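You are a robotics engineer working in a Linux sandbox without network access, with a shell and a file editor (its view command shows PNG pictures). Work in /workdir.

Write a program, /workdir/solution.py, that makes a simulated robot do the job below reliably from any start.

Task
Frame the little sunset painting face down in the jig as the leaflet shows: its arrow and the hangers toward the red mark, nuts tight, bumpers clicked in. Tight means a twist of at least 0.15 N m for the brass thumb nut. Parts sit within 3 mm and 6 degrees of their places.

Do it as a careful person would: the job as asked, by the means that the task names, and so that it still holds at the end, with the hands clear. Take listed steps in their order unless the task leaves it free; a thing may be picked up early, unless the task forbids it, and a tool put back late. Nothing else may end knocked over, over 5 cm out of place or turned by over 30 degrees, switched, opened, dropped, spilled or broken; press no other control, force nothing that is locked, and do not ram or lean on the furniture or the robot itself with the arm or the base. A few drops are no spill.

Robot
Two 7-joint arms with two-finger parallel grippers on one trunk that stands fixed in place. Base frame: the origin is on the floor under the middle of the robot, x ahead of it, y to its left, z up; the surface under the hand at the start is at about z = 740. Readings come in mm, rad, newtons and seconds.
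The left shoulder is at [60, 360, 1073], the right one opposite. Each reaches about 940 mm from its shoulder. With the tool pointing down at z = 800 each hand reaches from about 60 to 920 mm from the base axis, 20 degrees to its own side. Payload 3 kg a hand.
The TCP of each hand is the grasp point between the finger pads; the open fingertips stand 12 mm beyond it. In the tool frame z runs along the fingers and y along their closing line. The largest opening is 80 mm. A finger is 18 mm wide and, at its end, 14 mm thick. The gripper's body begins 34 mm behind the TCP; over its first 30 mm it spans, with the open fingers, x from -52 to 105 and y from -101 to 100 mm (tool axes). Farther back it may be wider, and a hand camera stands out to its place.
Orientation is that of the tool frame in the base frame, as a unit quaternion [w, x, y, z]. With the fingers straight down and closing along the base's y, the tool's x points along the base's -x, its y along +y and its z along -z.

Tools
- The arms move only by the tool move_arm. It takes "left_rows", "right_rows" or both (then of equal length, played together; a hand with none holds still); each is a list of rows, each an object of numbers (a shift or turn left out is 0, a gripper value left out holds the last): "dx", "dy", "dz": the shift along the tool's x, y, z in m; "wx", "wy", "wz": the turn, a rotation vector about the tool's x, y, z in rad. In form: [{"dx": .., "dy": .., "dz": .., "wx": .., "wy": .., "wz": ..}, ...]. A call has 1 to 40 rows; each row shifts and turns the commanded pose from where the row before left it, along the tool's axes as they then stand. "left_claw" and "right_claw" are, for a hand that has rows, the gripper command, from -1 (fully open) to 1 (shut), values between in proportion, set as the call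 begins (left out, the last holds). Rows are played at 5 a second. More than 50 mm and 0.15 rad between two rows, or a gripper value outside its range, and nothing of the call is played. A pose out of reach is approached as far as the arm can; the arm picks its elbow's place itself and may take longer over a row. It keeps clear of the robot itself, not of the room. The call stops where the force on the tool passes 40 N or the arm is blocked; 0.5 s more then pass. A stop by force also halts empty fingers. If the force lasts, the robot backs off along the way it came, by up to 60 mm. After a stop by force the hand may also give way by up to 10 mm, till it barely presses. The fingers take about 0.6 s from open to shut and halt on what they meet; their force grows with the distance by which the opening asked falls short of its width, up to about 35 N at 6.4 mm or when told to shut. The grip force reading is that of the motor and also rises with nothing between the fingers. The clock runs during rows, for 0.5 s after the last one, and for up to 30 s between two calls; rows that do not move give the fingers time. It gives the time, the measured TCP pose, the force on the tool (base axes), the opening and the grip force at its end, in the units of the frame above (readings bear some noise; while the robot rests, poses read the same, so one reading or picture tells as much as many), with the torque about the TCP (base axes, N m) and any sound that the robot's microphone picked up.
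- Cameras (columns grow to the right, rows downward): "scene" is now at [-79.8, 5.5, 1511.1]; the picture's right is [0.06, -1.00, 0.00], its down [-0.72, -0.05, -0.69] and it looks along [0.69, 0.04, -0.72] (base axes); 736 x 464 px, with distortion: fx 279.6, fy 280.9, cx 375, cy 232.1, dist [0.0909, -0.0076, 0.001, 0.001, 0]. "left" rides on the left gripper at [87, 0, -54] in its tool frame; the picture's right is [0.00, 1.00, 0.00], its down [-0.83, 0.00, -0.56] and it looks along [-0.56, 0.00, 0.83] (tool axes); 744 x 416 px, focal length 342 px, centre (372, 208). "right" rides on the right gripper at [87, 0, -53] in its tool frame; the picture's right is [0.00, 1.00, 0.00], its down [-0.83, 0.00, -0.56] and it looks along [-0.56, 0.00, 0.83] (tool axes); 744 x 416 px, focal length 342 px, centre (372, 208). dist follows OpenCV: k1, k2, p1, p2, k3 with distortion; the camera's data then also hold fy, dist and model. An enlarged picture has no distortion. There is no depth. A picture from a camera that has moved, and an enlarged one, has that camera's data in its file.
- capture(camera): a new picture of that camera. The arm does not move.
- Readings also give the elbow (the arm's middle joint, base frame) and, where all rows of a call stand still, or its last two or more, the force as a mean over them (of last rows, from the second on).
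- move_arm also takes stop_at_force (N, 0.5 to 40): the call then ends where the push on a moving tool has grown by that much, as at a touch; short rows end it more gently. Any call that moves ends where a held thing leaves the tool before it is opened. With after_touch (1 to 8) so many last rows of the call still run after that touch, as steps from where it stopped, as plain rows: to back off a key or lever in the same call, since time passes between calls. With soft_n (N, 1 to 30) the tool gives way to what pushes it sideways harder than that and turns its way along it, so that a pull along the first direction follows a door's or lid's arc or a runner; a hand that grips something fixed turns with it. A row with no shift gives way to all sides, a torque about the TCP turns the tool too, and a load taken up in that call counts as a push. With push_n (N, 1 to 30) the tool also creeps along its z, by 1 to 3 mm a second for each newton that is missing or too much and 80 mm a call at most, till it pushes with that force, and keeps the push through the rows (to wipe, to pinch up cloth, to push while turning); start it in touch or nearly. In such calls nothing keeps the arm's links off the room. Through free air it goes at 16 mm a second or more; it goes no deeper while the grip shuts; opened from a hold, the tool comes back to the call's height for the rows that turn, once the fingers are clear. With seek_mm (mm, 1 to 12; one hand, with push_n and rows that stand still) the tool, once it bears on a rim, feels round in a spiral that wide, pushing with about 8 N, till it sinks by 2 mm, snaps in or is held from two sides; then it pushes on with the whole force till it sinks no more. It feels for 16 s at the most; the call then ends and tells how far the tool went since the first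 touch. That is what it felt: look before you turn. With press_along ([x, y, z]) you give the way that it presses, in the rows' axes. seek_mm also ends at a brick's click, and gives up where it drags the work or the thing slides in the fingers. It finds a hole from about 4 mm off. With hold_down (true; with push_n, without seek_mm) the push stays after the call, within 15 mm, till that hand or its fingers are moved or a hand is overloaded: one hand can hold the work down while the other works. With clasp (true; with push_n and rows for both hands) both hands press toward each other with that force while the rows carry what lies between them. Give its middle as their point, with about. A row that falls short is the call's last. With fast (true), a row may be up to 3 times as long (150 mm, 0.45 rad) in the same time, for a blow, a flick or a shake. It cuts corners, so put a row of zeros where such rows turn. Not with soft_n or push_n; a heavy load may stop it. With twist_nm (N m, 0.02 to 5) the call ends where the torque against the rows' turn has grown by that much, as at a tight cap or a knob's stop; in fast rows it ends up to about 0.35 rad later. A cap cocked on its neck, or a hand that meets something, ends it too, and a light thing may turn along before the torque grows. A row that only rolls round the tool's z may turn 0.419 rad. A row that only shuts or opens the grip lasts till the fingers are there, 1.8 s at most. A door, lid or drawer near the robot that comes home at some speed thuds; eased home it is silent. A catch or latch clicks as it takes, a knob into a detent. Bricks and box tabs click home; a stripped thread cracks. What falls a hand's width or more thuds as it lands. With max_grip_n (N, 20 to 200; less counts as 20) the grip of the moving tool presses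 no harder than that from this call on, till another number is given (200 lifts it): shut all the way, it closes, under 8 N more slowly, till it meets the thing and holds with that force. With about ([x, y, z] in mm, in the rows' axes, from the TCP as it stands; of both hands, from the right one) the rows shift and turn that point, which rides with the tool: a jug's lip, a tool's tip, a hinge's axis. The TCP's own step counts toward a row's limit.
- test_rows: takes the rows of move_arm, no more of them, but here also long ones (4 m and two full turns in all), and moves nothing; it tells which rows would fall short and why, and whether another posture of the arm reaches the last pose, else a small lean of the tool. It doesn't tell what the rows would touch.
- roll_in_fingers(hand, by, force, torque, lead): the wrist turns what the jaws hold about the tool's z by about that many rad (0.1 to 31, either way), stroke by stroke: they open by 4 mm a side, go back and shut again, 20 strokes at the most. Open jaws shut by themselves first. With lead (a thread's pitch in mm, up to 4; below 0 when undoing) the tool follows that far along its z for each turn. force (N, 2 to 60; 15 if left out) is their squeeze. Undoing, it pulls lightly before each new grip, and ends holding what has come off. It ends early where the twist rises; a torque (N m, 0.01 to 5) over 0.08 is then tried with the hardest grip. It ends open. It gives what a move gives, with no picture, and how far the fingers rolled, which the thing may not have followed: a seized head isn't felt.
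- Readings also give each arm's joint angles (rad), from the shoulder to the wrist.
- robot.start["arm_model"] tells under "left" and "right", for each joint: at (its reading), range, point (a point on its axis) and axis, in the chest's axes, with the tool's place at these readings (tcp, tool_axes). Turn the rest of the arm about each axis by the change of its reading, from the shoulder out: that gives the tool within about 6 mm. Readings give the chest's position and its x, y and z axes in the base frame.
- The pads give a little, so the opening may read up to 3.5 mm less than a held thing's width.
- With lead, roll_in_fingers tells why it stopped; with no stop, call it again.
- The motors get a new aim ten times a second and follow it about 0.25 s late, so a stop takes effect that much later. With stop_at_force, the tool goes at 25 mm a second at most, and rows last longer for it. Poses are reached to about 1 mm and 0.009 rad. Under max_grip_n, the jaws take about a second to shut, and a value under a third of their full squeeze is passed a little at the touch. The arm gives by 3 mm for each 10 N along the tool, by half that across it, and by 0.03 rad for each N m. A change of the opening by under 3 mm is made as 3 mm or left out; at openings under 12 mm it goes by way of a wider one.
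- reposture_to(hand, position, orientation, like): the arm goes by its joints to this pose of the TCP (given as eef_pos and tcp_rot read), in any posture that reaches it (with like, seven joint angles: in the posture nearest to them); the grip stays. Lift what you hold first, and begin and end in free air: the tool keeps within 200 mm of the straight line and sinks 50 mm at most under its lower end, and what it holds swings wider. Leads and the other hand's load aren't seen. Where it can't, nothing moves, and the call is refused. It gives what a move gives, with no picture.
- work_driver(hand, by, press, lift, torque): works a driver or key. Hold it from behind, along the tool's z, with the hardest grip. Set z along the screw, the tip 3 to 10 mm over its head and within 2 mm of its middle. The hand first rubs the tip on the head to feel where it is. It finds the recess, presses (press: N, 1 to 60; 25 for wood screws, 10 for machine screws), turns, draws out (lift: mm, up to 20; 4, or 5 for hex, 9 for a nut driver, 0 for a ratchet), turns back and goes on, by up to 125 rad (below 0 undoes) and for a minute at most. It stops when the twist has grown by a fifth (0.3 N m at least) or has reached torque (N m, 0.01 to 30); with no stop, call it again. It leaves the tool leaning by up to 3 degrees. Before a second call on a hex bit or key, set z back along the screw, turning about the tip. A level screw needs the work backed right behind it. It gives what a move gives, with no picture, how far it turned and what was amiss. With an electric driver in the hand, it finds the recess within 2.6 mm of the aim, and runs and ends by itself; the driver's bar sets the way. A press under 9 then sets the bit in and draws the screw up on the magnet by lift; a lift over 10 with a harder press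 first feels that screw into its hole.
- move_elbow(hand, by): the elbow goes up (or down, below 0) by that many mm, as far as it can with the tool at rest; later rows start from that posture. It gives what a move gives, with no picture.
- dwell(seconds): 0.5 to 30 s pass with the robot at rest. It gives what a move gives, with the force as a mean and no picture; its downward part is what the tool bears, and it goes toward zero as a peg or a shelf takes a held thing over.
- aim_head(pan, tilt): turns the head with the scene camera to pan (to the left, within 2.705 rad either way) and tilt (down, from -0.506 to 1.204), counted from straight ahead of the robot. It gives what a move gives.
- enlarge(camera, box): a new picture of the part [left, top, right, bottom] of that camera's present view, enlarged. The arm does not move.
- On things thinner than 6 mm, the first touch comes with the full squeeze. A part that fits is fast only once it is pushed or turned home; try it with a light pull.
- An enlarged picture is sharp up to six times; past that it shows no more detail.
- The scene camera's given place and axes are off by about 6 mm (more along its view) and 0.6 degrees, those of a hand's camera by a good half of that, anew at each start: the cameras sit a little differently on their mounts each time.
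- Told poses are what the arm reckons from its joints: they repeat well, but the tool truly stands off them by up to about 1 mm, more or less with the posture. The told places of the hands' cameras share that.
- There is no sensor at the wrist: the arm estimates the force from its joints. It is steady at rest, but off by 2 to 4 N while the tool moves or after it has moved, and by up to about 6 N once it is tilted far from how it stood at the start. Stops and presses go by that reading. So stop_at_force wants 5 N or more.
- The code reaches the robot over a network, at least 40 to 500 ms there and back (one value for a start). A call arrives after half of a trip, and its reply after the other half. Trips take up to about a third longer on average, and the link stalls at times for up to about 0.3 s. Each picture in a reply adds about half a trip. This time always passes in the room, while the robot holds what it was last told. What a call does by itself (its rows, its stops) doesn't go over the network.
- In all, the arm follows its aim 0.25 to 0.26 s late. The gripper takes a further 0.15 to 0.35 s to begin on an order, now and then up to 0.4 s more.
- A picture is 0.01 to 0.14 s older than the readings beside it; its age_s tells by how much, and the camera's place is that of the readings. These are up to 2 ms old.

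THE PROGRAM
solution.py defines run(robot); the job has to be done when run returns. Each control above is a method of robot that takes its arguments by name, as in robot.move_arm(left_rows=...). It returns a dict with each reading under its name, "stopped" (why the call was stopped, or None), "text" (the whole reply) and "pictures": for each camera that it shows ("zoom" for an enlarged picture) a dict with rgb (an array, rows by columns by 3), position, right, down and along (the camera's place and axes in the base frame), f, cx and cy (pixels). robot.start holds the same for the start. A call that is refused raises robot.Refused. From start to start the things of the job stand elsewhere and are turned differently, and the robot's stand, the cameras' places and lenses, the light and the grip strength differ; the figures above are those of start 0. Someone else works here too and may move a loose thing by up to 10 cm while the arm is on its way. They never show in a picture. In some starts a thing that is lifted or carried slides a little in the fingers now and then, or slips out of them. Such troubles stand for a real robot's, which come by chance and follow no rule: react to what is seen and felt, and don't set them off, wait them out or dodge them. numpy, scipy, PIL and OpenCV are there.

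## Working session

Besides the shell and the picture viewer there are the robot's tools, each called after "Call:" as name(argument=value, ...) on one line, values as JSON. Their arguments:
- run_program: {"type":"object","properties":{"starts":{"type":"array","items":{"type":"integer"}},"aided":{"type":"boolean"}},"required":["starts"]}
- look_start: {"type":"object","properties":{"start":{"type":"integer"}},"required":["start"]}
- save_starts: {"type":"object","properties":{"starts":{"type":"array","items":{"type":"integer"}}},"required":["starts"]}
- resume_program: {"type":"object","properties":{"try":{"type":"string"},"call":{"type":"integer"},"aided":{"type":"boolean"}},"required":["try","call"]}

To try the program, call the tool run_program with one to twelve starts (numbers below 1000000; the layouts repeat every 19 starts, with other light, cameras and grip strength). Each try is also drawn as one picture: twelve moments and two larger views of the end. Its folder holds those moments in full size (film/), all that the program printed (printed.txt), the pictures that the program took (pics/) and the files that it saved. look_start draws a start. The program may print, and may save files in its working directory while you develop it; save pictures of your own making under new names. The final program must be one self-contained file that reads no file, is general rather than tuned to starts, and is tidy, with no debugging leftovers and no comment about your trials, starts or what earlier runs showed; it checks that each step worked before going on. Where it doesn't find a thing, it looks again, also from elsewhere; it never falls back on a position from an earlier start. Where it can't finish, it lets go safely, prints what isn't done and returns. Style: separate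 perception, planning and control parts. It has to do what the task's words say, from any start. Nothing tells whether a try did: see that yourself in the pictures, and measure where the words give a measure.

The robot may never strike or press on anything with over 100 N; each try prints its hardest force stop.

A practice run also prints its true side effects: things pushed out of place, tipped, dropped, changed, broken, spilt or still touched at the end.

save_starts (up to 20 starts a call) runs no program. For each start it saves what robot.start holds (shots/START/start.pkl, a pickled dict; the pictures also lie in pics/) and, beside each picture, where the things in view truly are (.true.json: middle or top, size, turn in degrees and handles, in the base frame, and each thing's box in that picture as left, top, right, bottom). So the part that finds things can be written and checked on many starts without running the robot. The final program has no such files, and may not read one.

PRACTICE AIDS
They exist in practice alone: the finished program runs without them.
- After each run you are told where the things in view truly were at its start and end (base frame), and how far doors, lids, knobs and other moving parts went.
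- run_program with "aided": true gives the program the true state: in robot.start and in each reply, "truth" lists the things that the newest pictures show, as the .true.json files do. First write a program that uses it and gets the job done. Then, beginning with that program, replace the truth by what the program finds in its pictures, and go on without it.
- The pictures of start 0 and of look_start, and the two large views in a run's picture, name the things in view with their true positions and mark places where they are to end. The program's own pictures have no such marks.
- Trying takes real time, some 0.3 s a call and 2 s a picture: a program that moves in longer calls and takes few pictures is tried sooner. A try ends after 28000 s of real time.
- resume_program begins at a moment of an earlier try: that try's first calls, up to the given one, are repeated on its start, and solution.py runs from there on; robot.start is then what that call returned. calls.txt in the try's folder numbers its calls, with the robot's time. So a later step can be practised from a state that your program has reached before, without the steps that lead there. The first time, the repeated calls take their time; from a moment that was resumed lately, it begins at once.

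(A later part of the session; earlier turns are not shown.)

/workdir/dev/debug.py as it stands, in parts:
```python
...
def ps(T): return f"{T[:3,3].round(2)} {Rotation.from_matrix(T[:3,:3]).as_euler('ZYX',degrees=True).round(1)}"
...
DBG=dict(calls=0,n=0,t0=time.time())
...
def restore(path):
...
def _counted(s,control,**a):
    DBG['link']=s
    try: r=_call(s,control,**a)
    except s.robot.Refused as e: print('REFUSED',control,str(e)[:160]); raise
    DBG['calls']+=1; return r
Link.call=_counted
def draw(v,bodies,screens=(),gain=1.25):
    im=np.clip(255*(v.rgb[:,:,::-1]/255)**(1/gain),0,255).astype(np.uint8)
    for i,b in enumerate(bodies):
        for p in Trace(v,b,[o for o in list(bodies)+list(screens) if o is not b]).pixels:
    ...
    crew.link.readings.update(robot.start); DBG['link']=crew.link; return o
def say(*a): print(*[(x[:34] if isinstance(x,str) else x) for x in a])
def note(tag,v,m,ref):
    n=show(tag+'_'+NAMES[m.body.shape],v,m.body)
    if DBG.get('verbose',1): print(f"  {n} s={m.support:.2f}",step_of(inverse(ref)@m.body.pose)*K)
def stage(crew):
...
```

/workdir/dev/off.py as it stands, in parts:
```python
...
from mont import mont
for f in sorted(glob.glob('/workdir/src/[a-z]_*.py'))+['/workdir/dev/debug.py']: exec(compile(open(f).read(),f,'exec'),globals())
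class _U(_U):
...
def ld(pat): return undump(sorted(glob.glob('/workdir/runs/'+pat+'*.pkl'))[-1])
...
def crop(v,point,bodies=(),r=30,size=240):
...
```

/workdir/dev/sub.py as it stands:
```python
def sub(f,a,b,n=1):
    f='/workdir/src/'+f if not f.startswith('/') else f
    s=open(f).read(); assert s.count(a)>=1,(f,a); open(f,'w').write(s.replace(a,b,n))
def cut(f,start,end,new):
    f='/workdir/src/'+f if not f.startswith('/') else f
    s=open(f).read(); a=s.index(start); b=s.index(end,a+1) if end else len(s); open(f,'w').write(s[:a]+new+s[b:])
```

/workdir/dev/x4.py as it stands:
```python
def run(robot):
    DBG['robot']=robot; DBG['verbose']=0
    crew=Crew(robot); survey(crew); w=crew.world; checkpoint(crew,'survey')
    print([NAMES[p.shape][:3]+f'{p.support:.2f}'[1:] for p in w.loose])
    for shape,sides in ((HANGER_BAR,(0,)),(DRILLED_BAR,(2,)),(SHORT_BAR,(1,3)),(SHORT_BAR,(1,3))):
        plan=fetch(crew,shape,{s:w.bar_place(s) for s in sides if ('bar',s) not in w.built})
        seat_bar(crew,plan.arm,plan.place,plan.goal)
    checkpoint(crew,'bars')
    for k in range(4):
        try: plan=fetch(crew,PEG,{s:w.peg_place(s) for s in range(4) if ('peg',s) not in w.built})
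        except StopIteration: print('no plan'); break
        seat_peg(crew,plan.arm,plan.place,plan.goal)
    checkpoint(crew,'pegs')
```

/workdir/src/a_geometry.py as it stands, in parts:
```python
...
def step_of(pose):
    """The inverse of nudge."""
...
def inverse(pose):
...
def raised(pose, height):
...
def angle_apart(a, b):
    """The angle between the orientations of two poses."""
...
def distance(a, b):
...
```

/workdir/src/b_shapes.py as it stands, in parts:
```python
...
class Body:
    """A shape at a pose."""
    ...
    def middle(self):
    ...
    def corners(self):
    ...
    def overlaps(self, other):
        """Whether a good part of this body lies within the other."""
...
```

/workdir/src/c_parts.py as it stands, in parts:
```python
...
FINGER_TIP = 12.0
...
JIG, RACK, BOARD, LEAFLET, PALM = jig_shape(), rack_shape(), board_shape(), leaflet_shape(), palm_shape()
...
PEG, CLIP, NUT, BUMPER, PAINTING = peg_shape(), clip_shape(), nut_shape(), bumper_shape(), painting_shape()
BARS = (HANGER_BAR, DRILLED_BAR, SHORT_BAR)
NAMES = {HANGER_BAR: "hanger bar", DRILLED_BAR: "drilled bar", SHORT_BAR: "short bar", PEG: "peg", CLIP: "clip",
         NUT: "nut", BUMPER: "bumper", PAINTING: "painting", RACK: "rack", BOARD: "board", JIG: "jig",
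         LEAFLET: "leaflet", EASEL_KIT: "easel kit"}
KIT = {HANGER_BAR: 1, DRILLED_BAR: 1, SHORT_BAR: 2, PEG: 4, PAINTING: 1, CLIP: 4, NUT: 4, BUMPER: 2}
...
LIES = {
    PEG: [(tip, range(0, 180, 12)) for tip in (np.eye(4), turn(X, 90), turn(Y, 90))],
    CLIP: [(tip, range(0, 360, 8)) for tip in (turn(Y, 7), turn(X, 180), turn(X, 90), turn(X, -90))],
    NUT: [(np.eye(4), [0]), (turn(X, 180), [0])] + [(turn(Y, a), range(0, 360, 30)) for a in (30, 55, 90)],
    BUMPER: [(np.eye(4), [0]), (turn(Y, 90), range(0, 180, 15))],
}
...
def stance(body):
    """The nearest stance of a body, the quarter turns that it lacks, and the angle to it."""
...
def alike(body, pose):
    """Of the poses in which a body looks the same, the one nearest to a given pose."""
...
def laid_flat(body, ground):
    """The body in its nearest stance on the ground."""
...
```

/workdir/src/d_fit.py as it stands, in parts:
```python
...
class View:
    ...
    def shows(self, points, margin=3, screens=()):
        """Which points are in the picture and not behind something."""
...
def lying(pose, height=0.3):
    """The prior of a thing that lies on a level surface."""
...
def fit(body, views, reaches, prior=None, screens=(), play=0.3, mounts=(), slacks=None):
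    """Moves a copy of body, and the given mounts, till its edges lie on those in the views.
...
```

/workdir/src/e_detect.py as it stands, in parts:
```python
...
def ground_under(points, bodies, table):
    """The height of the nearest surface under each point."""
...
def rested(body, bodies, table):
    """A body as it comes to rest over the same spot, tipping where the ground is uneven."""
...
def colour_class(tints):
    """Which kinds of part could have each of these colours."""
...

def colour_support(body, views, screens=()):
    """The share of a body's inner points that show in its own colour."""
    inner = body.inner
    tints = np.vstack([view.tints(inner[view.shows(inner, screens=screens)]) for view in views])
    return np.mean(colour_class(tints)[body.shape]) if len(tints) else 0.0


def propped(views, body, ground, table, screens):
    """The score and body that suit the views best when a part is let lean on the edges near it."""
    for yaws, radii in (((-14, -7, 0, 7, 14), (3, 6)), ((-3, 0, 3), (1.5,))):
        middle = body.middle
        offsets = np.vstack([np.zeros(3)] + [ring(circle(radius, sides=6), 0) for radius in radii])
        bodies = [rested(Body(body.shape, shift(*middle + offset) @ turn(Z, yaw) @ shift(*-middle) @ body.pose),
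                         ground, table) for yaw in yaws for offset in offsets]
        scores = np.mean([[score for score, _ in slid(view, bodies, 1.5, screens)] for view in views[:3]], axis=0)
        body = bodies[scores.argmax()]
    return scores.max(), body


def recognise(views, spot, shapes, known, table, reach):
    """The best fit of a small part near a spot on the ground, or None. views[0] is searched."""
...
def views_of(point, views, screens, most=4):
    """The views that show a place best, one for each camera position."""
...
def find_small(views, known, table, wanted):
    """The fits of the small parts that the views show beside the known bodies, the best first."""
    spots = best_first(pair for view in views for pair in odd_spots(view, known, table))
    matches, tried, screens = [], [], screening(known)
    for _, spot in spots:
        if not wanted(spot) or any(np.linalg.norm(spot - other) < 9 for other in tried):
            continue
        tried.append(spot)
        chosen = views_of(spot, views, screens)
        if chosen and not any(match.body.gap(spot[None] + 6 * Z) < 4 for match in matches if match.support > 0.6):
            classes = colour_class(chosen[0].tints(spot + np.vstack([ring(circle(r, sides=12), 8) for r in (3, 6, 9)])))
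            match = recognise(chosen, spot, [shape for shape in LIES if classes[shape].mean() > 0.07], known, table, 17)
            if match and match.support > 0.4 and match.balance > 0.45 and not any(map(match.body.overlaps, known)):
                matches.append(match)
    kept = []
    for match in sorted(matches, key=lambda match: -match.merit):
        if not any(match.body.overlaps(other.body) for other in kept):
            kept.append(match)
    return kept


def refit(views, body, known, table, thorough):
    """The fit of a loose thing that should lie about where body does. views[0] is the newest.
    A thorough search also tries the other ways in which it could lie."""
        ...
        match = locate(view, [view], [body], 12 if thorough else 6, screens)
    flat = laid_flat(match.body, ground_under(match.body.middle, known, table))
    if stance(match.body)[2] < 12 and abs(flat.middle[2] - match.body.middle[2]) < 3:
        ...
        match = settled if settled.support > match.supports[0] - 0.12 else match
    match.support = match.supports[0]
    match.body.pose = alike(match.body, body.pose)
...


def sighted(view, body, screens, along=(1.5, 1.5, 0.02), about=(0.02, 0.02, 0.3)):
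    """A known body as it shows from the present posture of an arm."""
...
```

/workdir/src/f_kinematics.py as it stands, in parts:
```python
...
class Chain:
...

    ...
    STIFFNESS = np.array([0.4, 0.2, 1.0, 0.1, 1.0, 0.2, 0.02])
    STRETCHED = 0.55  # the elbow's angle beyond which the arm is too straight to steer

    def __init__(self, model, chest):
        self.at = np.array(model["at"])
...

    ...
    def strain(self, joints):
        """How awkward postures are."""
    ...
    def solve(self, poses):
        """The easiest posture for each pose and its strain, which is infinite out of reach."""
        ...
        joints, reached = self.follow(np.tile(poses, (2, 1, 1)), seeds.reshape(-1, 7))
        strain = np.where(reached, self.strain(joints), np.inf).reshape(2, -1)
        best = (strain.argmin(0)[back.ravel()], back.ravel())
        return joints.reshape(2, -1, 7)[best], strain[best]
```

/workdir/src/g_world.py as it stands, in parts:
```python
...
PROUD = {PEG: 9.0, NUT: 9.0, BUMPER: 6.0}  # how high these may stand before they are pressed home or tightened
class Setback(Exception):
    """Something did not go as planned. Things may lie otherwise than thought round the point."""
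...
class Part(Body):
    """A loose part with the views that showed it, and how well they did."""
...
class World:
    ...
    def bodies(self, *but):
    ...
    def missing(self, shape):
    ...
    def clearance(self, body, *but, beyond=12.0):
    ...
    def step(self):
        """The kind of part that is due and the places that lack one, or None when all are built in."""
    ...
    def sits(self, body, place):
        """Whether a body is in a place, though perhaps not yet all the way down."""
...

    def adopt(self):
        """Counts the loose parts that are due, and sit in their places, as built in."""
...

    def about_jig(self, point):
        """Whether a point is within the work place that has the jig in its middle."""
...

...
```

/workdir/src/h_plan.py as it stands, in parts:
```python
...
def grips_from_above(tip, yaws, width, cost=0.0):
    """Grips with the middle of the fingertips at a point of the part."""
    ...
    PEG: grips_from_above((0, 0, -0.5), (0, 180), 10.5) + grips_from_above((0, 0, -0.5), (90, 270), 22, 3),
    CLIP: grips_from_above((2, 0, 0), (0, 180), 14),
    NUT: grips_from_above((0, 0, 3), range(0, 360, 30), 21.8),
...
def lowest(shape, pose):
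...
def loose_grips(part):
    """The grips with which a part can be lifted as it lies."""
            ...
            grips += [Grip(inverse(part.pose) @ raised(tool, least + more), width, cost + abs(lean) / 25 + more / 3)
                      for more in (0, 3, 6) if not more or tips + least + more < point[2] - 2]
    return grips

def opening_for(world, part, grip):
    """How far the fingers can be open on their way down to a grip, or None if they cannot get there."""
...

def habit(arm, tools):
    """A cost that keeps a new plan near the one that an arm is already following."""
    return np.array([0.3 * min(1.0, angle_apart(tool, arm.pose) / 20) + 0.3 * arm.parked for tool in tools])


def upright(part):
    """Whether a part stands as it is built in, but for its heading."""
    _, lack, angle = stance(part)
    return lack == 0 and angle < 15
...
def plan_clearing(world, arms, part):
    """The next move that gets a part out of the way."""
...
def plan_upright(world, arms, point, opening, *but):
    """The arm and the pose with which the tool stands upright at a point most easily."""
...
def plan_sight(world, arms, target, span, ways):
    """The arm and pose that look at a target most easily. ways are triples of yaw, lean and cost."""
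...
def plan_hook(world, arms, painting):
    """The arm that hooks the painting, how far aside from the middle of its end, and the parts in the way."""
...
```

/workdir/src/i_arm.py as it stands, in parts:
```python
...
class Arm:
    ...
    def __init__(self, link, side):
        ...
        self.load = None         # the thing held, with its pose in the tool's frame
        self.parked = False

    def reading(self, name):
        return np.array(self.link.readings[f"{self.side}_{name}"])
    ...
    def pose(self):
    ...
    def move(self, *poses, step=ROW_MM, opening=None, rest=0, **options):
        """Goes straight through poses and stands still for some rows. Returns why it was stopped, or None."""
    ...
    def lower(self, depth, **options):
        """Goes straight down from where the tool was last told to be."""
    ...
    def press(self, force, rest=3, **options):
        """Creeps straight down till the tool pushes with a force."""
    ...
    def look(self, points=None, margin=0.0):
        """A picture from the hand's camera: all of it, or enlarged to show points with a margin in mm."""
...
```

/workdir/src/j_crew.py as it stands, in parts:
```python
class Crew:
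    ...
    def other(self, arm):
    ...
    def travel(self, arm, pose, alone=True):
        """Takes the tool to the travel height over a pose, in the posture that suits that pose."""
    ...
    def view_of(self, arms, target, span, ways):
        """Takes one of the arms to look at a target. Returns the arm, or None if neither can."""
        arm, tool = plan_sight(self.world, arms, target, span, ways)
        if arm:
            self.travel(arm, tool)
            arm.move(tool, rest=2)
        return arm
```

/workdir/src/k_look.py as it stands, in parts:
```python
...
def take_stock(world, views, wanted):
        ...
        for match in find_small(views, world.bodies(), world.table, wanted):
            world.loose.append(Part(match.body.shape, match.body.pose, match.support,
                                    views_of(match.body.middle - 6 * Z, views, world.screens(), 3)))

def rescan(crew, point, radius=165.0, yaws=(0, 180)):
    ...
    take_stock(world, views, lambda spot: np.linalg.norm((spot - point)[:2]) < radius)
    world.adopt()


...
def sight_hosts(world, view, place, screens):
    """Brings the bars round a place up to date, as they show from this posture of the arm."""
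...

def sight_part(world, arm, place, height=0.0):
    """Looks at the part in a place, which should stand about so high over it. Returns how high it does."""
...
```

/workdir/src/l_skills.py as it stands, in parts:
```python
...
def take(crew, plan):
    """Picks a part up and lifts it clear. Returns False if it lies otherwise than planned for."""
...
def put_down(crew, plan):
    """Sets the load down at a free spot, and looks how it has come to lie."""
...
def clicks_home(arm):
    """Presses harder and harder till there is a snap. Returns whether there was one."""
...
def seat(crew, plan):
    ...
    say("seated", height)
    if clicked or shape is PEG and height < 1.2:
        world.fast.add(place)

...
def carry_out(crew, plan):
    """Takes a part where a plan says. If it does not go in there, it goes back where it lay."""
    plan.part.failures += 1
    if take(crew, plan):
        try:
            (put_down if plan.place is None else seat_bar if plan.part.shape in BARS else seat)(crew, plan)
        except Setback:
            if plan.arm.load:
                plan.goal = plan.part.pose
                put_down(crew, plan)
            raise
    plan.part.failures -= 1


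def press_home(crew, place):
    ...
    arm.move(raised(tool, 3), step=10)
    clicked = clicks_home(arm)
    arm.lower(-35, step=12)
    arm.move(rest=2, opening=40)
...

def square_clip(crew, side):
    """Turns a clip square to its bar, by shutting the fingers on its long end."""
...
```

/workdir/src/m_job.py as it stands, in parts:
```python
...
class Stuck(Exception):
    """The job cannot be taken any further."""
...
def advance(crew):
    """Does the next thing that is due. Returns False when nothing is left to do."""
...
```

```bash
cd /workdir/runs; cat 035_start16/printed.txt | cut -c1-220 | head -40; sed -n 90,110p 035_start16/calls.txt; grep -n REFUSED 035_start15/printed.txt | head -5 | cut -c1-260
```

```text
pa100/2.0 dr77 sh75 sh72 ha68 cl79 cl74 pe90 pe84 pe77 cl68/1.6 cl64/1.1 pe74/1.2 bu86/1.1 bu84/1.2 nu73 nu70 nu68 nu64/1.35 cl41/1.5 cl46/1.10 cl55/1.19 bu43/1.1 bu45/1.8 bu40/1.2 bu41/1.10 bu41/1.5 nu47/0.40 | missing 
CHECKPOINT survey call 46 t=80.2 real=409
[46 d0] hanger bar [636. 698. 762.] left lean 0 w26 -> ('bar', 0)
closed 25.8 26.0 [ 0.31 -0.    0.2 ]
Setback: the hanger bar slipped out of the fingers.
[65 d4] hanger bar [633. 700. 761.] left lean 12 w26 -> ('bar', 0)
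closed 25.6 26.0 [ 0.17 -0.   -0.49]
Setback: the hanger bar slipped out of the fingers.
[83 d8] hanger bar [632. 701. 761.] left lean 12 w26 -> ('bar', 0)
closed 25.6 26.0 [-0.34  0.   -0.84]
down 1.9078400048276762 [-2.8 -1.3  3. ]
result 0.8127680621136356 [ 0.48 -0.36 -0.    0.   -0.    0.07]
[109 d13] drilled bar [550. 400. 760.] left lean 0 w26 -> ('bar', 2)
closed 25.8 26.0 [-0.51  0.   -0.09]
down 2.6308552462223815 [-4.5 -1.1  1.2]
down 0.20920253198210048 [-3.5 -2.5  5.6]
result 0.8468641901599774 [ 0.01 -0.39  0.01 -0.   -0.01  0.21]
[142 d19] short bar [536. 474. 761.] left lean 0 w26 -> ('bar', 3)
closed 25.6 26.0 [-0.52 -0.   -0.55]
down 0.3476017300424701 [-3.7 -0.2  6.7]
result 0.7442448748444378 [ 0.12 -0.46  0.01 -0.   -0.01 -0.08]
[166 d24] short bar [491. 597. 761.] left lean 0 w26 -> ('bar', 1)
closed 25.6 26.0 [-0.09  0.    0.15]
down 0.13193722999642432 [-4.1  0.   9.3]
result 0.8215288443151296 [-0.45 -0.68  0.   -0.    0.    0.01]
CHECKPOINT bars call 188 t=376.3 real=610
[188 d29] peg [383. -53. 754.] left lean 2 w10 -> ('peg', 0)
closed 9.9 10.5 [-0.07  0.   -0.13]
enter True [-0.11  0.05 -0.06] 9.028031579541107 2.2
seated 0.32971395747722454
[214 d38] peg [458.  38. 747.] left lean 1 w22 -> ('peg', 3)
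closed 20.8 22 [ 0.85  0.   -0.48]
enter False [-0.58 -0.36  0.  ] 14.311685447438776 8.6
enter True [ 0.08 -0.17  0.09] 9.447923364848748 2.3
seated -0.31414028303083796
[246 d50] peg [543. -33. 746.] right lean 2 w22 -> (array([433., -84., 754.]), 0)
closed 21.1 22 [-0.12  0.   -0.  ]
[264 d54] peg [573. -27. 746.] right lean 3 w22 -> ('peg', 2)
closed 20.8 22 [0.15 0.   0.63]
enter True [ 0.   -0.1  -0.23] 8.594412186862769 0.3
90 187.6 s move_arm
91 189.0 s move_arm
92 189.4 s enlarge
93 190.9 s move_arm
94 193.2 s reposture_to
95 196.9 s reposture_to
96 198.8 s reposture_to
97 200.5 s move_arm
98 200.8 s capture
99 202.2 s move_arm
100 205.6 s move_arm
101 209.1 s move_arm
102 212.5 s move_arm
103 215.9 s move_arm
104 218.9 s move_arm
105 220.7 s dwell
106 222.2 s move_arm
107 224.0 s move_arm
108 225.9 s move_arm
109 226.2 s capture
110 227.9 s move_arm
7:REFUSED reposture_to it found no way there; nothing moved
8:REFUSED reposture_to it found no way there; nothing moved
9:REFUSED reposture_to it found no way there; nothing moved
10:REFUSED reposture_to it found no way there; nothing moved
11:REFUSED reposture_to it found no way there; nothing moved
```

```bash
cd /workdir/runs; ls 035_start2 | grep -E 'seated_peg.*jpg' | tr '\n' ' '; python3 /workdir/dev/mont.py /tmp/m.png 3 0.6 035_start2/d034_seated_peg.jpg 035_start2/d037_seated_peg.jpg 035_start2/d061_seated_peg.jpg 035_start2/d079_seated_peg.jpg 035_start2/d080_rescan.jpg 035_start2/d081_rescan.jpg; head -30 035_start15/printed.txt | cut -c1-160
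```

```text
d035_seated_peg.jpg d038_seated_peg.jpg d041_seated_peg.jpg d044_seated_peg.jpg d047_seated_peg.jpg d050_seated_peg.jpg d053_seated_peg.jpg d062_seated_peg.jpg d071_seated_peg.jpg d080_seated_peg.jpg pa100/2.0 dr83 sh81 sh79 ha78 cl78 pe87 pe87 cl72 pe85 cl69 bu85/1.3 nu76 cl68 pe86 nu74 bu79/1.2 nu71 nu66 cl44/1.11 bu48/1.0 | missing {} ['ji', 'le', 'ea', '
CHECKPOINT survey call 46 t=69.1 real=378
[46 d0] clip [576.  79. 755.] right lean 1 w14 -> (array([706., -76., 744.]), 0)
closed 12.9 14 [ 0.06 -0.   -0.41]
[62 d4] hanger bar [499. 384. 761.] left lean 0 w26 -> ('bar', 0)
Setback: the hanger bar is not where it was.
REFUSED reposture_to it found no way there; nothing moved
REFUSED reposture_to it found no way there; nothing moved
REFUSED reposture_to it found no way there; nothing moved
REFUSED reposture_to it found no way there; nothing moved
REFUSED reposture_to it found no way there; nothing moved
REFUSED reposture_to it found no way there; nothing moved
Setback: the right arm does not get where it should.
[154 d23] hanger bar [593. 405. 761.] left lean 0 w26 -> ('bar', 0)
closed 25.7 26.0 [-0.17  0.    0.33]
down -0.015465914317132956 [-0.5 -0.2  0.8]
result 0.8958977982000892 [-0.05 -0.48 -0.   -0.   -0.01  0.  ]
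[178 d28] drilled bar [606. 252. 761.] left lean 0 w26 -> ('bar', 2)
closed 25.7 26.0 [ 0.53  0.   -0.51]
down 0.9171310643116612 [-0.6  3.6  6.8]
result 0.8627431936028521 [-0.26 -0.35  0.01 -0.   -0.02 -0.01]
[202 d33] short bar [570. 322. 761.] left lean 0 w26 -> ('bar', 1)
closed 25.5 26.0 [ 0.83 -0.    0.34]
down -0.42173790855645166 [-0.5  0.   1.2]
result 0.759539013689134 [-0.15 -0.67  0.01  0.   -0.01 -0.11]
[226 d38] short bar [546. 461. 761.] left lean 0 w26 -> ('bar', 3)
closed 25.5 26.0 [-0.16 -0.    0.53]
Setback: the short bar slipped out of the fingers.
[247 d43] short bar [592. 321. 761.] left lean 0 w26 -> ('bar', 3)
closed 25.5 26.0 [-0.01  0.    0.5 ][ WARN:0@0.008] global loadsave.cpp:275 findDecoder imread_('035_start2/d034_seated_peg.jpg'): can't open/read file: check file path/integrity
[ WARN:0@0.008] global loadsave.cpp:275 findDecoder imread_('035_start2/d037_seated_peg.jpg'): can't open/read file: check file path/integrity
[ WARN:0@0.008] global loadsave.cpp:275 findDecoder imread_('035_start2/d061_seated_peg.jpg'): can't open/read file: check file path/integrity
[ WARN:0@0.008] global loadsave.cpp:275 findDecoder imread_('035_start2/d079_seated_peg.jpg'): can't open/read file: check file path/integrity
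[ WARN:0@0.008] global loadsave.cpp:275 findDecoder imread_('035_start2/d080_rescan.jpg'): can't open/read file: check file path/integrity
Traceback (most recent call last):
  File "/workdir/dev/mont.py", line 13, in <module>
    mont(sys.argv[4:],sys.argv[1],int(sys.argv[2]),abs(float(sys.argv[3])),float(sys.argv[3])<0)
    ~~~~^^^^^^^^^^^^^^^^^^^^^^^^^^^^^^^^^^^^^^^^^^^^^^^^^^^^^^^^^^^^^^^^^^^^^^^^^^^^^^^^^^^^^^^^
  File "/workdir/dev/mont.py", line 5, in mont
    ims=[cv2.resize(i,None,fx=scale,fy=scale,interpolation=cv2.INTER_AREA if scale<1 else cv2.INTER_CUBIC) for i in ims]
         ~~~~~~~~~~^^^^^^^^^^^^^^^^^^^^^^^^^^^^^^^^^^^^^^^^^^^^^^^^^^^^^^^^^^^^^^^^^^^^^^^^^^^^^^^^^^^^^^^
cv2.error: OpenCV(4.12.0) /io/opencv/modules/imgproc/src/resize.cpp:4208: error: (-215:Assertion failed) !ssize.empty() in function 'resize'
```

```bash
cd /workdir/runs; python3 /workdir/dev/mont.py /tmp/m.png 2 0.9 035_start2/d035_seated_peg.jpg 035_start2/d062_seated_peg.jpg 035_start2/d080_seated_peg.jpg 035_start2/d081_rescan.jpg
```

```text
(no output)
```

View /tmp/m.png

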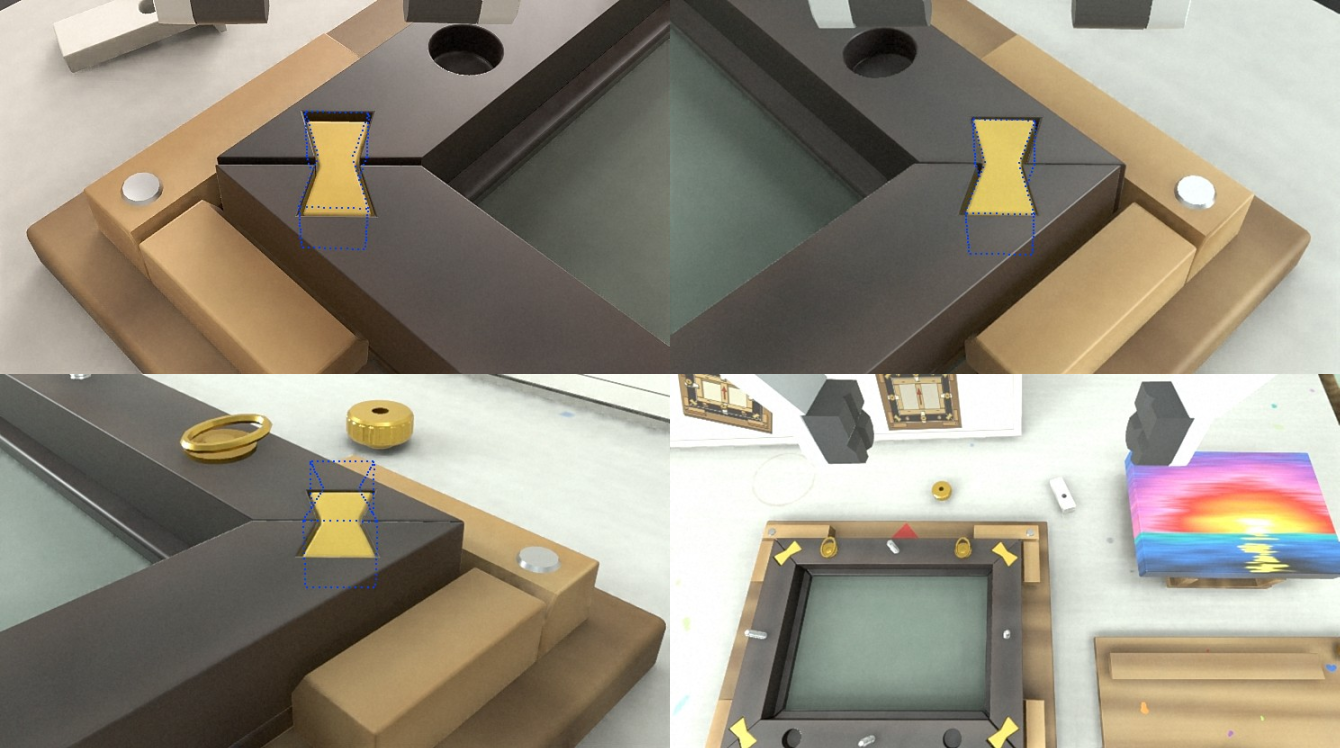

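```bash
cd /workdir/runs; grep -n -A12 "CHECKPOINT painting" 035_start6/printed.txt | cut -c1-160 | head -30; sed -n '/== start 6/,/== start 7/p' ../survey.txt | grep -i clip; ls 035_start6 | grep jpg | tail -52 | head -8 | tr '\n' ' '
```

```text
43:CHECKPOINT painting call 290 t=546.1 real=749
44-[290 d72] clip [ 544. -380.  751.] right lean 6 w14 -> ('clip', 3)
45-closed 12.8 14 [-0.08 -0.   -0.37]
46-enter True [ 0.26 -0.02 -0.01] 13.918121127725954 1.6
47-seated 0.13474483267111736
48-[321 d79] clip [ 446. -334.  743.] right lean 7 w14 -> ('clip', 2)
49-closed 12.8 14 [-0.45  0.    0.26]
50-enter True [ 0.33  0.59 -0.19] 13.980477088929774 1.1
51-seated 0.7904393984190392
52-[353 d86] clip [ 447. -196.  743.] left lean 7 w14 -> ('clip', 1)
53-closed 12.8 14 [-0.2  -0.   -0.03]
54-enter True [-0.12 -0.64 -0.05] 14.149657869933662 1.6
55-seated 0.6046529753491541
    white canvas clip [446.0, -335.0, 743.0] [14.0, 42.0, 11.0] 24.0 7 [735.0, 751.0] 
    white canvas clip [447.0, -196.0, 743.0] [14.0, 42.0, 11.0] 151.0 7 [735.0, 751.0] 
    white canvas clip [514.0, -193.0, 748.0] [14.0, 42.0, 11.0] 156.0 0 [743.0, 754.0] 
    white canvas clip [544.0, -381.0, 751.0] [14.0, 42.0, 11.0] -52.0 7 [743.0, 759.0] 
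d093_seated_clip.jpg d094_examine_clip.jpg d095_rescan.jpg d096_rescan.jpg d097_rescan.jpg d098_rescan.jpg d099_rescan.jpg d100_rescan.jpg 
```

```bash
cd /workdir; cat > /tmp/t.py <<'E'
exec(open('/workdir/dev/off.py').read())
crew=restore('/workdir/runs/035_start6/ck_painting.pkl'); w=crew.world
p=[p for p in w.loose if p.shape is CLIP and abs(p.middle[0]-514)<8][0]
print(ps(p.pose),p.support,stance(p)); B=[b for b in w.fixtures if b.shape is BOARD][0]; print(ps(B.pose),w.table)
ims=[crop(v,p.middle,[p],35,330) for v in p.views]
v,b=ld('035_start6/d094'); ims.append(crop(v,p.middle,b,35,330)); print(ps(b[0].pose))
for n in ('095','096','097','098'):
    v,b=ld('035_start6/d'+n); ims.append(crop(v,p.middle,[],35,330))
cv2.imwrite('/tmp/m.png',np.vstack([np.hstack(ims[:4]),np.hstack(ims[4:8])]))
E
python3 /tmp/t.py; sed -n 56,64p runs/035_start6/printed.txt | cut -c1-150
```

```text
[ 512.59 -195.81  752.92] [ 66.6   0.3 178.9] 0.573180519379756 (array([-0., -0., -1.]), 2, 1.1606649288539725)
[ 553.06 -304.42  739.95] [ 0. -0. -0.] 739.724682205782
[ 515.64 -188.25  747.1 ] [-113.9    2.7   -3.7]
[386 d93] clip [ 514. -192.  753.] left lean 46 w42 -> (array([ 534., -270.,  758.]), 13)
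Setback: neither hand gets at the clip.
Setback: neither hand gets at the clip.
Setback: neither hand gets at the clip.
Setback: neither hand gets at the clip.
Setback: neither hand gets at the clip.
Setback: neither hand gets at the clip.
Setback: neither hand gets at the clip.
Setback: neither hand gets at the clip.
```

View /tmp/m.png

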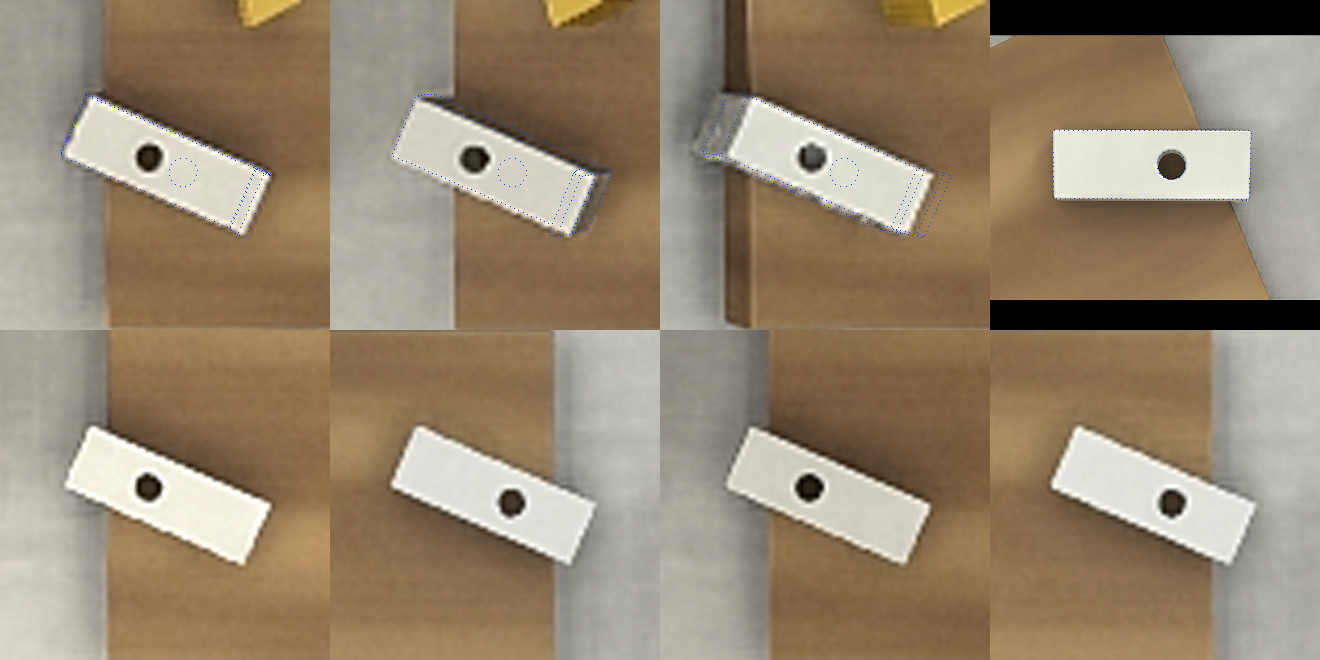

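```bash
cd /workdir; cat > /tmp/e.py <<'E'
exec(open('/workdir/dev/sub.py').read())
# --- kinematics: keep off the other arm
sub('f_kinematics.py','''too straight to steer
''','''too straight to steer
    ACROSS = 240.0    # how far the hand may go over to the side where the other arm waits
''')
sub('f_kinematics.py','''        strain = np.where(reached, self.strain(joints), np.inf).reshape(2, -1)
''','''        strain = np.where(reached, self.strain(joints), np.inf).reshape(2, -1)
        strain[:, poses[:, 1, 3] * np.sign(self.points[0, 1]) < -self.ACROSS] = np.inf
''')
# --- grips
sub('h_plan.py','''    CLIP: grips_from_above((2, 0, 0), (0, 180), 14),''','''    CLIP: grips_from_above((2, 0, 0), (0, 180), 14) + grips_from_above((2, 0, 1), (0, 180), 14, 2),''')
sub('h_plan.py','''for more in (0, 3, 6) if not more or tips + least + more < point[2] - 2]''','''for more in np.arange(0, 8, 1.5) if not more or tips + least + more < point[2] - 1]''')
cut('h_plan.py','def habit(','def upright(','''def habit(arm, tools):
    """A cost that keeps a new plan near the one that an arm is following, and off those that went wrong."""
    return np.array([0.3 * min(1.0, angle_apart(tool, arm.pose) / 20) + 0.3 * arm.parked
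                     + sum(distance(tool, bad) < 12 and angle_apart(tool, bad) < 18 for bad in arm.mishaps)
                     for tool in tools])


''')
sub('i_arm.py','''        self.parked = False
''','''        self.parked = False
        self.mishaps = []        # the poses of grips that came to nothing
''')
# --- refit: rest on uneven ground
cut('e_detect.py','    flat = laid_flat(match.body, ground_under(match.body.middle, known, table))','    match.support = match.supports[0]','''    ground = [other for other in known if other.shape not in LIES and other.clearance(match.body) < 10]
    rest = rested(match.body, ground, table)
    if stance(rest)[2] < 2:
        rest = laid_flat(rest, ground_under(rest.middle, ground, table))
    if angle_apart(rest.pose, match.body.pose) < 12 and abs(rest.middle[2] - match.body.middle[2]) < 3:
        settled = fit(rest, [view], (1.5, 1, 0.7, 0.5), lying(rest.pose, 0.02), screens)
        match = settled if settled.support > match.supports[0] - 0.12 else match
''')
cut('e_detect.py','def colour_support(','def propped(','''def colour_support(body, views, screens=(), points=None):
    """The share of a body's inner points, or of the given ones, that show in its own colour."""
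    points = body.inner if points is None else points
    tints = np.vstack([view.tints(points[view.shows(points, screens=screens)]) for view in views])
    return np.mean(colour_class(tints)[body.shape]) if len(tints) else 0.0


def coloured_top(body, views, screens):
    """Whether a level body's colour shows where its top should be."""
    points = body.inner
    points[:, 2] = body.corners[:, 2].max()
    return colour_support(body, views, screens, points) > 0.6


''')
sub('e_detect.py','''            match = recognise(chosen, spot, [shape for shape in LIES if classes[shape].mean() > 0.07], known, table, 17)
''','''            match = recognise(chosen, spot, [shape for shape in LIES if classes[shape].mean() > 0.07], known, table, 17)
''')
# --- world
cut('g_world.py','    def adopt(self):','    def about_jig(','')
cut('k_look.py','def sight_part(',None,'''def found_in(world, views, place, body, height=0.0):
    """The body as it shows in a place, about so high over it, or None if it is not there."""
    goal = alike(Body(body.shape, world.goal(place)), body.pose)
    screens = world.screens(body)
    if body.shape in LIES and not coloured_top(Body(body.shape, goal), views, [each for each in screens if each.shape not in BARS]):
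        return None
    if body.shape is PEG:
        return Body(PEG, goal)
    play, about = (0.3, (0.5, 0.5, 2)) if body.shape in PROUD else (1.0, (1, 1, 4))
    matches = [sighted(views[0], Body(body.shape, raised(goal, height + more)), screens, (play, play, 3), about)
               for more in ((0, 3, 6) if body.shape in PROUD else (0,))]
    match = max(matches, key=lambda match: match.merit)
    note("seated", views[0], match, goal)
    return match.body if match.support > 0.45 and world.sits(match.body, place) else None


def adopt(world, views):
    """Counts the parts that are due, and show in their places, as built in."""
    shape, places = world.step() or (None, ())
    for place in places:
        body = Body(shape, world.goal(place))
        showing = views_of(body.middle, views, [each for each in world.screens() if each.shape not in BARS])
        there = [part for part in world.loose if part.overlaps(body) or body.overlaps(part)]
        if shape in LIES:
            wrong = [part for part in there if part.certain and not world.sits(part, place)]
            body = showing and not wrong and found_in(world, showing, place, body)
        else:
            body = next((Body(shape, part.pose) for part in there if part.shape is shape and world.sits(part, place)), None)
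        if body:
            world.loose = [part for part in world.loose if part not in there]
            world.built[place] = body


def sight_part(world, arm, place, height=0.0):
    """Looks at the part in a place, which should stand about so high over it. Returns how high it does."""
    body = world.built.pop(place)
    world.fast.discard(place)
    view = arm.look(body.corners, 22)
    sight_hosts(world, view, place, [body])
    found = found_in(world, [view], place, body, height)
    if found is None:
        raise Setback(f"the {NAMES[body.shape]} is not in its place", body.middle)
    world.built[place] = found
    return found.pose[2, 3] - world.goal(place)[2, 3]
''')
sub('k_look.py','    world.adopt()\n','    adopt(world, views)\n')
sub('l_skills.py','''    if clicked or shape is PEG and height < 1.2:
''','''    if clicked:
''')
cut('l_skills.py','    clicked = clicks_home(arm)\n    arm.lower(-35, step=12)','def square_clip','''    if body.shape is PEG:
        arm.press(25, rest=8)
    clicked = body.shape is BUMPER and clicks_home(arm)
    height = arm.pose[2, 3] - (world.goal(place)[2, 3] + body.shape.high[2] + FINGER_TIP)
    say("pressed", height)
    arm.lower(-35, step=12)
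    arm.move(rest=2, opening=40)
    sight_part(world, arm, place)
    if height > 1.8 and not clicked:
        del world.built[place]
        raise Setback(f"the {NAMES[body.shape]} does not go home", body.middle)
    world.fast.add(place)


''')
sub('l_skills.py','''    plan.part.failures += 1
    if take(crew, plan):
        try:
            (put_down if plan.place is None else seat_bar if plan.part.shape in BARS else seat)(crew, plan)
        except Setback:
            if plan.arm.load:
                plan.goal = plan.part.pose
                put_down(crew, plan)
            raise
    plan.part.failures -= 1
''','''    try:
        if take(crew, plan):
            (put_down if plan.place is None else seat_bar if plan.part.shape in BARS else seat)(crew, plan)
    except Setback:
        plan.part.failures += 1
        plan.arm.mishaps.append(plan.part.pose @ plan.grip.tool)
        if plan.arm.load:
            plan.goal = plan.part.pose
            put_down(crew, plan)
        raise
''')
cut('j_crew.py','        arm, tool = plan_sight(self.world, arms, target, span, ways)',None,'''        arm, tool = plan_sight(self.world, arms, target, span, ways)
        if arm:
            try:
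                self.travel(arm, tool)
            except Setback:
                return self.view_of([other for other in arms if other is not arm], target, span, ways)
            arm.move(tool, rest=2)
        return arm
''')
# dev harness
sub('/workdir/dev/debug.py','''    DBG['calls']+=1; return r''','''    DBG['calls']+=1
    if r.get('stopped') and not (('stop_at_force' in a or 'twist_nm' in a) and '40' not in str(r['stopped'])) : print(f"STOP[{DBG['calls']}]",control,str(r['stopped'])[:110])
    if r.get('heard'): print(f"HEARD[{DBG['calls']}]",str(r['heard'])[:60])
    if time.time()-DBG['t0']>DBG.get('cap',2600) and not DBG.get('capped'): DBG['capped']=1; raise Stuck('DEV time cap')
    return r''')
sub('/workdir/dev/debug.py','''def say(*a): print(*[(x[:34] if isinstance(x,str) else x) for x in a])''','''def say(*a): print(' ',*[(x[:34] if isinstance(x,str) else round(float(x),2) if isinstance(x,float) else x) for x in a])''')
sub('/workdir/dev/debug.py','''    if DBG.get('verbose',1): print(f"  {n} s={m.support:.2f}",step_of(inverse(ref)@m.body.pose)*K)''','''    e=step_of(inverse(ref)@alike(m.body,ref))*K
    if DBG.get('verbose',1) or tag=='load' and (m.support<0.55 or np.abs(e).max()>1.5): print(f"  {n} s={m.support:.2f}",e.round(1))''')
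open('/workdir/dev/debug.py','a').write('''
_setback_init=Setback.__init__
def _sb(s,message,point=None):
    _setback_init(s,message,point); DBG['sb']=DBG.get('sb',0)+1
    if 'link' in DBG: print(f"[{DBG['calls']} d{DBG['n']}] !", None if point is None else np.round(point))
    if DBG['sb']==DBG.get('maxsb',9): raise Stuck('DEV setback cap: '+message)
Setback.__init__=_sb
_run=run
def run(robot):
    try: _run(robot)
    finally: print(f"END calls={DBG['calls']} t={DBG['link'].readings['time_s']} real={time.time()-DBG['t0']:.0f} setbacks={DBG.get('sb',0)}")
''')
E
python3 /tmp/e.py && cat /tmp/st.py
```

```text
exec(open('/workdir/dev/off.py').read())
os.makedirs('/workdir/dev/stock',exist_ok=True)
for s in map(int,sys.argv[1:]):
    t=time.time(); crew,V=restock(s); w=crew.world
    print(s,f"{time.time()-t:.0f}s",*compare(w,s),{NAMES[k]:w.missing(k) for k in KIT if w.missing(k)},flush=True)
    dump((0,0,crew),f'/workdir/dev/stock/{s}.pkl')
```

```bash
cd /workdir; cat > /tmp/e.py <<'E'
exec(open('/workdir/dev/sub.py').read())
sub('k_look.py','''            world.loose.append(Part(match.body.shape, match.body.pose, match.support,
''','''            support = match.support if world.missing(match.body.shape) > 0 else min(match.support, 0.5)
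            world.loose.append(Part(match.body.shape, match.body.pose, support,
''')
E
python3 /tmp/e.py
cat > dev/dry.py <<'E'
exec(open('/workdir/dev/off.py').read())
def dry(s):
    crew=restore(f'/workdir/dev/stock/{s}.pkl'); w=crew.world; log=[]; t0=time.time()
    for a in crew.arms: a.mishaps=[]
    for sh in LIES:
        for p in sorted([p for p in w.loose if p.shape is sh and p.certain],key=lambda p:-p.support)[KIT[sh]:]: p.support=0.5
    def co(crew,plan):
        p=plan.part
        if plan.place: w.loose.remove(p); w.built[plan.place]=Body(p.shape,plan.goal); w.fast.add(plan.place); log.append(NAMES[p.shape][0]+plan.arm.side[0])
        else:
            b=Body(p.shape,plan.goal); log.append(f"<{NAMES[p.shape]}{stance(p)[1]}.{stance(p)[2]:.0f}{plan.arm.side[0]}>"); p.pose=laid_flat(b,ground_under(b.middle,w.bodies(p),w.table)).pose
        if plan.place and p.shape in PROUD:
            b=w.built[plan.place]; plan_upright(w,crew.arms,b.middle+(b.shape.high[2]+FINGER_TIP)*Z if p.shape is not NUT else b.pose[:3,3]+15.5*Z,33 if p.shape is NUT else 0,b)
    def fp(crew,painting):
        hook=plan_hook(w,crew.arms,painting)
        if hook is None: raise Setback('no hook')
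        if hook[2]: return co(crew,plan_clearing(w,crew.arms,hook[2][0]))
        w.loose.remove(painting); w.built['painting',0]=Body(PAINTING,w.goal(('painting',0))); log.append(f'PAINT{hook[0].side[0]}{hook[1]}')
    globals().update(carry_out=co,frame_painting=fp,search=lambda *a:False); DBG['sb']=0
    try:
        for _ in range(60):
            if not advance(crew): break
        else: log.append('LOOP')
    except (Setback,Stuck) as e: log.append(f'FAIL {e} {getattr(e,"point",None)}')
    print(s,f"{time.time()-t0:.0f}s",' '.join(log),flush=True)
for s in map(int,sys.argv[1:]): dry(s)
E
export OMP_NUM_THREADS=1; (python3 dev/dry.py 0 2 4 6 8 10 12 14 16 18 > /tmp/d0 2>&1 &) ; python3 dev/dry.py 1 3 5 7 9 11 13 15 17 > /tmp/d1 2>&1; sleep 15; cat /tmp/d0 /tmp/d1
```

```text
0 8s hl dl sl sl pr pl pl pl PAINTr0 cl cr cl cl nr nl nl <nut0.6r> nl <bumper1.1r> <bumper1.0r> bl <bumper1.1l> bl
2 5s hl dl sl sl pr pl pl pl PAINTr0 cr cr cl cl nr nr nl nl <bumper1.1r> br <bumper1.2r> br
4 9s hl dl sl sl pr pr pr <peg1.2r> <peg1.0l> pl PAINTr0 cr cr cr <clip0.18l> cl nr nr <nut1.1r> nr <nut1.44l> nl br <bumper1.2r> br
6 13s hl dl sl sl pr pr pr pl PAINTr0 cr cr cl <clip2.1l> <clip1.0r> cr nr nr nr nl <bumper1.1r> <bumper1.0r> br <bumper1.0l> <bumper1.0l> bl
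8 6s hl dl sl sl pr pr pl <peg0.37r> pl PAINTr-15 cr cl cr cl nr nr nl nl <bumper1.0l> br FAIL neither hand gets at the bumper [ 435.18 -297.78  746.48]
10 2s hl dl sl sl pr pl pl FAIL neither hand gets at the peg [ 813.65 -363.03  745.06]
12 14s <clip0.1l> hl dl sl sl pl pl pl <peg0.29l> pl PAINTr15 cr cr cl <clip0.0r> cl nr nr nl nl <bumper1.0r> bl <bumper1.1l> <bumper1.0r> br
14 2s <clip0.0l> hl dl sl sl pr pr pr FAIL neither hand gets at the peg [ 873.82 -211.39  746.28]
16 7s hl dl sl sl pl pl <peg1.2r> pr <peg1.0l> pl PAINTr0 cr cl <clip1.6r> cl <nut0.4r> FAIL neither hand gets at the clip [537.74  45.14 746.59]
18 3s hl dl sl sl pr pr pr pl PAINTr0 cr cr cr cl nr nr nl FAIL neither hand gets at the nut [678.43 -48.2  747.24]
1 4s <clip0.0r> <clip0.2r> hl dl sl sl pr pr pl pl PAINTr0 cr cr cl <bumper1.1r> FAIL neither hand gets at the clip [494.9  -50.93 746.19]
3 8s <clip0.2r> <clip0.1r> hl dl sl sl pr pr pr pl PAINTr0 cr cl cl cr nr nl nr <nut0.5r> nl <bumper1.0r> bl <bumper1.1l> bl
5 0s FAIL the clip cannot be moved out of the way [642.68 -43.75 754.86]
7 11s <clip0.0l> <clip0.3r> hl dl sl sl pr pl pr pl PAINTr0 cr cl cl cl nr nl <nut0.9r> nl <nut1.1r> <nut1.0r> nr <bumper1.2r> br <bumper1.4l> <bumper1.0r> br
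9 9s <clip0.2l> hl dl sl sl pr pr pl <peg0.2r> pl PAINTr0 cl cl <clip0.1l> cl <clip0.2l> cl nl nl nr nl <bumper1.1r> <bumper1.0r> bl FAIL neither hand gets at the bumper [ 917.17 -156.94  746.58]
11 10s hl dl sl sl pr pr pr pl PAINTr0 cr cr cr <clip0.2r> cr nr nr nl <nut1.44r> nr <bumper1.1r> <bumper1.0r> br <bumper1.1r> <bumper1.0r> br
13 3s <clip0.1l> <clip0.1l> hl dl sl sl pr pl pl FAIL neither hand gets at the peg [632.83  -8.53 745.69]
15 8s <clip0.1r> hl dl sl sl pr pr pl pr PAINTr0 cr cr cr <clip0.3r> cr nr nl nr nr <bumper1.3r> br <bumper1.2r> <bumper1.0r> br
17 10s <clip0.1l> hl dl sl sl pr pl pl pl PAINTr0 cr cl <clip2.1r> <clip2.0r> <clip1.0l> cl <clip0.5r> cl nr nr nr nl <bumper1.1l> br <bumper1.1l> bl
```

```bash
cd /workdir; cat > /tmp/t.py <<'E'
exec(open('/workdir/dev/off.py').read())
C=[(8,435,-298),(10,813,-363),(14,874,-211),(16,538,45),(18,678,-48),(1,495,-51),(5,642,-44),(9,917,-157),(13,633,-8)]
ims=[]
for s,x,y in C:
    crew=restore(f'/workdir/dev/stock/{s}.pkl'); w=crew.world
    for a in crew.arms: a.mishaps=[]
    p=min(w.loose,key=lambda p:np.hypot(*(p.middle[:2]-(x,y))))
    G=loose_grips(p); st=[a.chain.solve([p.pose@g.tool for g in G])[1] for a in crew.arms] if G else []
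    ok=[opening_for(w,p,g) is not None for g in G]
    print(s,NAMES[p.shape],p.middle.round(),f"{p.support:.2f}",stance(p)[1:],'low',(lowest(p.shape,p.pose)-w.table).round(1),'grips',len(G),'free',sum(ok),'reach',[int((x<9).sum()) for x in st],'both',[int(((x<9)&ok).sum()) for x in st],[(NAMES[b.shape],round(p.clearance(b),1)) for b in w.bodies(p) if p.clearance(b)<29])
    im=crop(p.views[0],p.middle,[p],55,300); cv2.putText(im,str(s),(5,20),0,0.7,(0,0,255),2); ims.append(im)
ims.append(ims[0]*0)
cv2.imwrite('/tmp/m.png',np.vstack([np.hstack(ims[:5]),np.hstack(ims[5:])]))
E
python3 /tmp/t.py
```

```text
8 bumper [ 435. -298.  746.] 0.79 (1, 0.21034511391833133) low -0.2 grips 112 free 0 reach [0, 112] both [0, 0] [('board', np.float64(7.3))]
10 peg [ 814. -363.  745.] 0.90 (0, 7.280867982226198) low -2.9 grips 112 free 2 reach [0, 68] both [0, 0] [('painting', np.float64(22.8))]
14 peg [ 874. -211.  746.] 0.88 (0, 1.6580086255012516) low 0.3 grips 84 free 20 reach [0, 24] both [0, 0] [('rack', np.float64(17.0)), ('painting', np.float64(18.4))]
16 clip [538.  45. 747.] 0.63 (1, 2.1371661110891145) low -0.4 grips 112 free 0 reach [96, 112] both [0, 0] [('jig', np.float64(4.6)), ('board', np.float64(20.8))]
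18 nut [678. -48. 747.] 0.59 (0, 33.448236864834094) low 0.3 grips 70 free 0 reach [50, 50] both [0, 0] [('jig', np.float64(-1.9))]
1 clip [495. -51. 746.] 0.71 (2, 1.9271004787040582) low 0.4 grips 56 free 0 reach [54, 50] both [0, 0] [('jig', np.float64(1.0)), ('clip', np.float64(16.1))]
5 clip [643. -44. 755.] 0.71 (0, 1.3242039072037974) low 11.8 grips 168 free 0 reach [133, 168] both [0, 0] [('jig', np.float64(-0.1)), ('painting', np.float64(16.8))]
9 bumper [ 917. -157.  747.] 0.83 (1, 2.5070687976733406) low -1.0 grips 112 free 35 reach [0, 0] both [0, 0] []
13 peg [633.  -9. 746.] 0.82 (0, 1.4043618127548019) low -0.8 grips 84 free 0 reach [75, 81] both [0, 0] [('jig', np.float64(6.0)), ('board', np.float64(11.6))]
```

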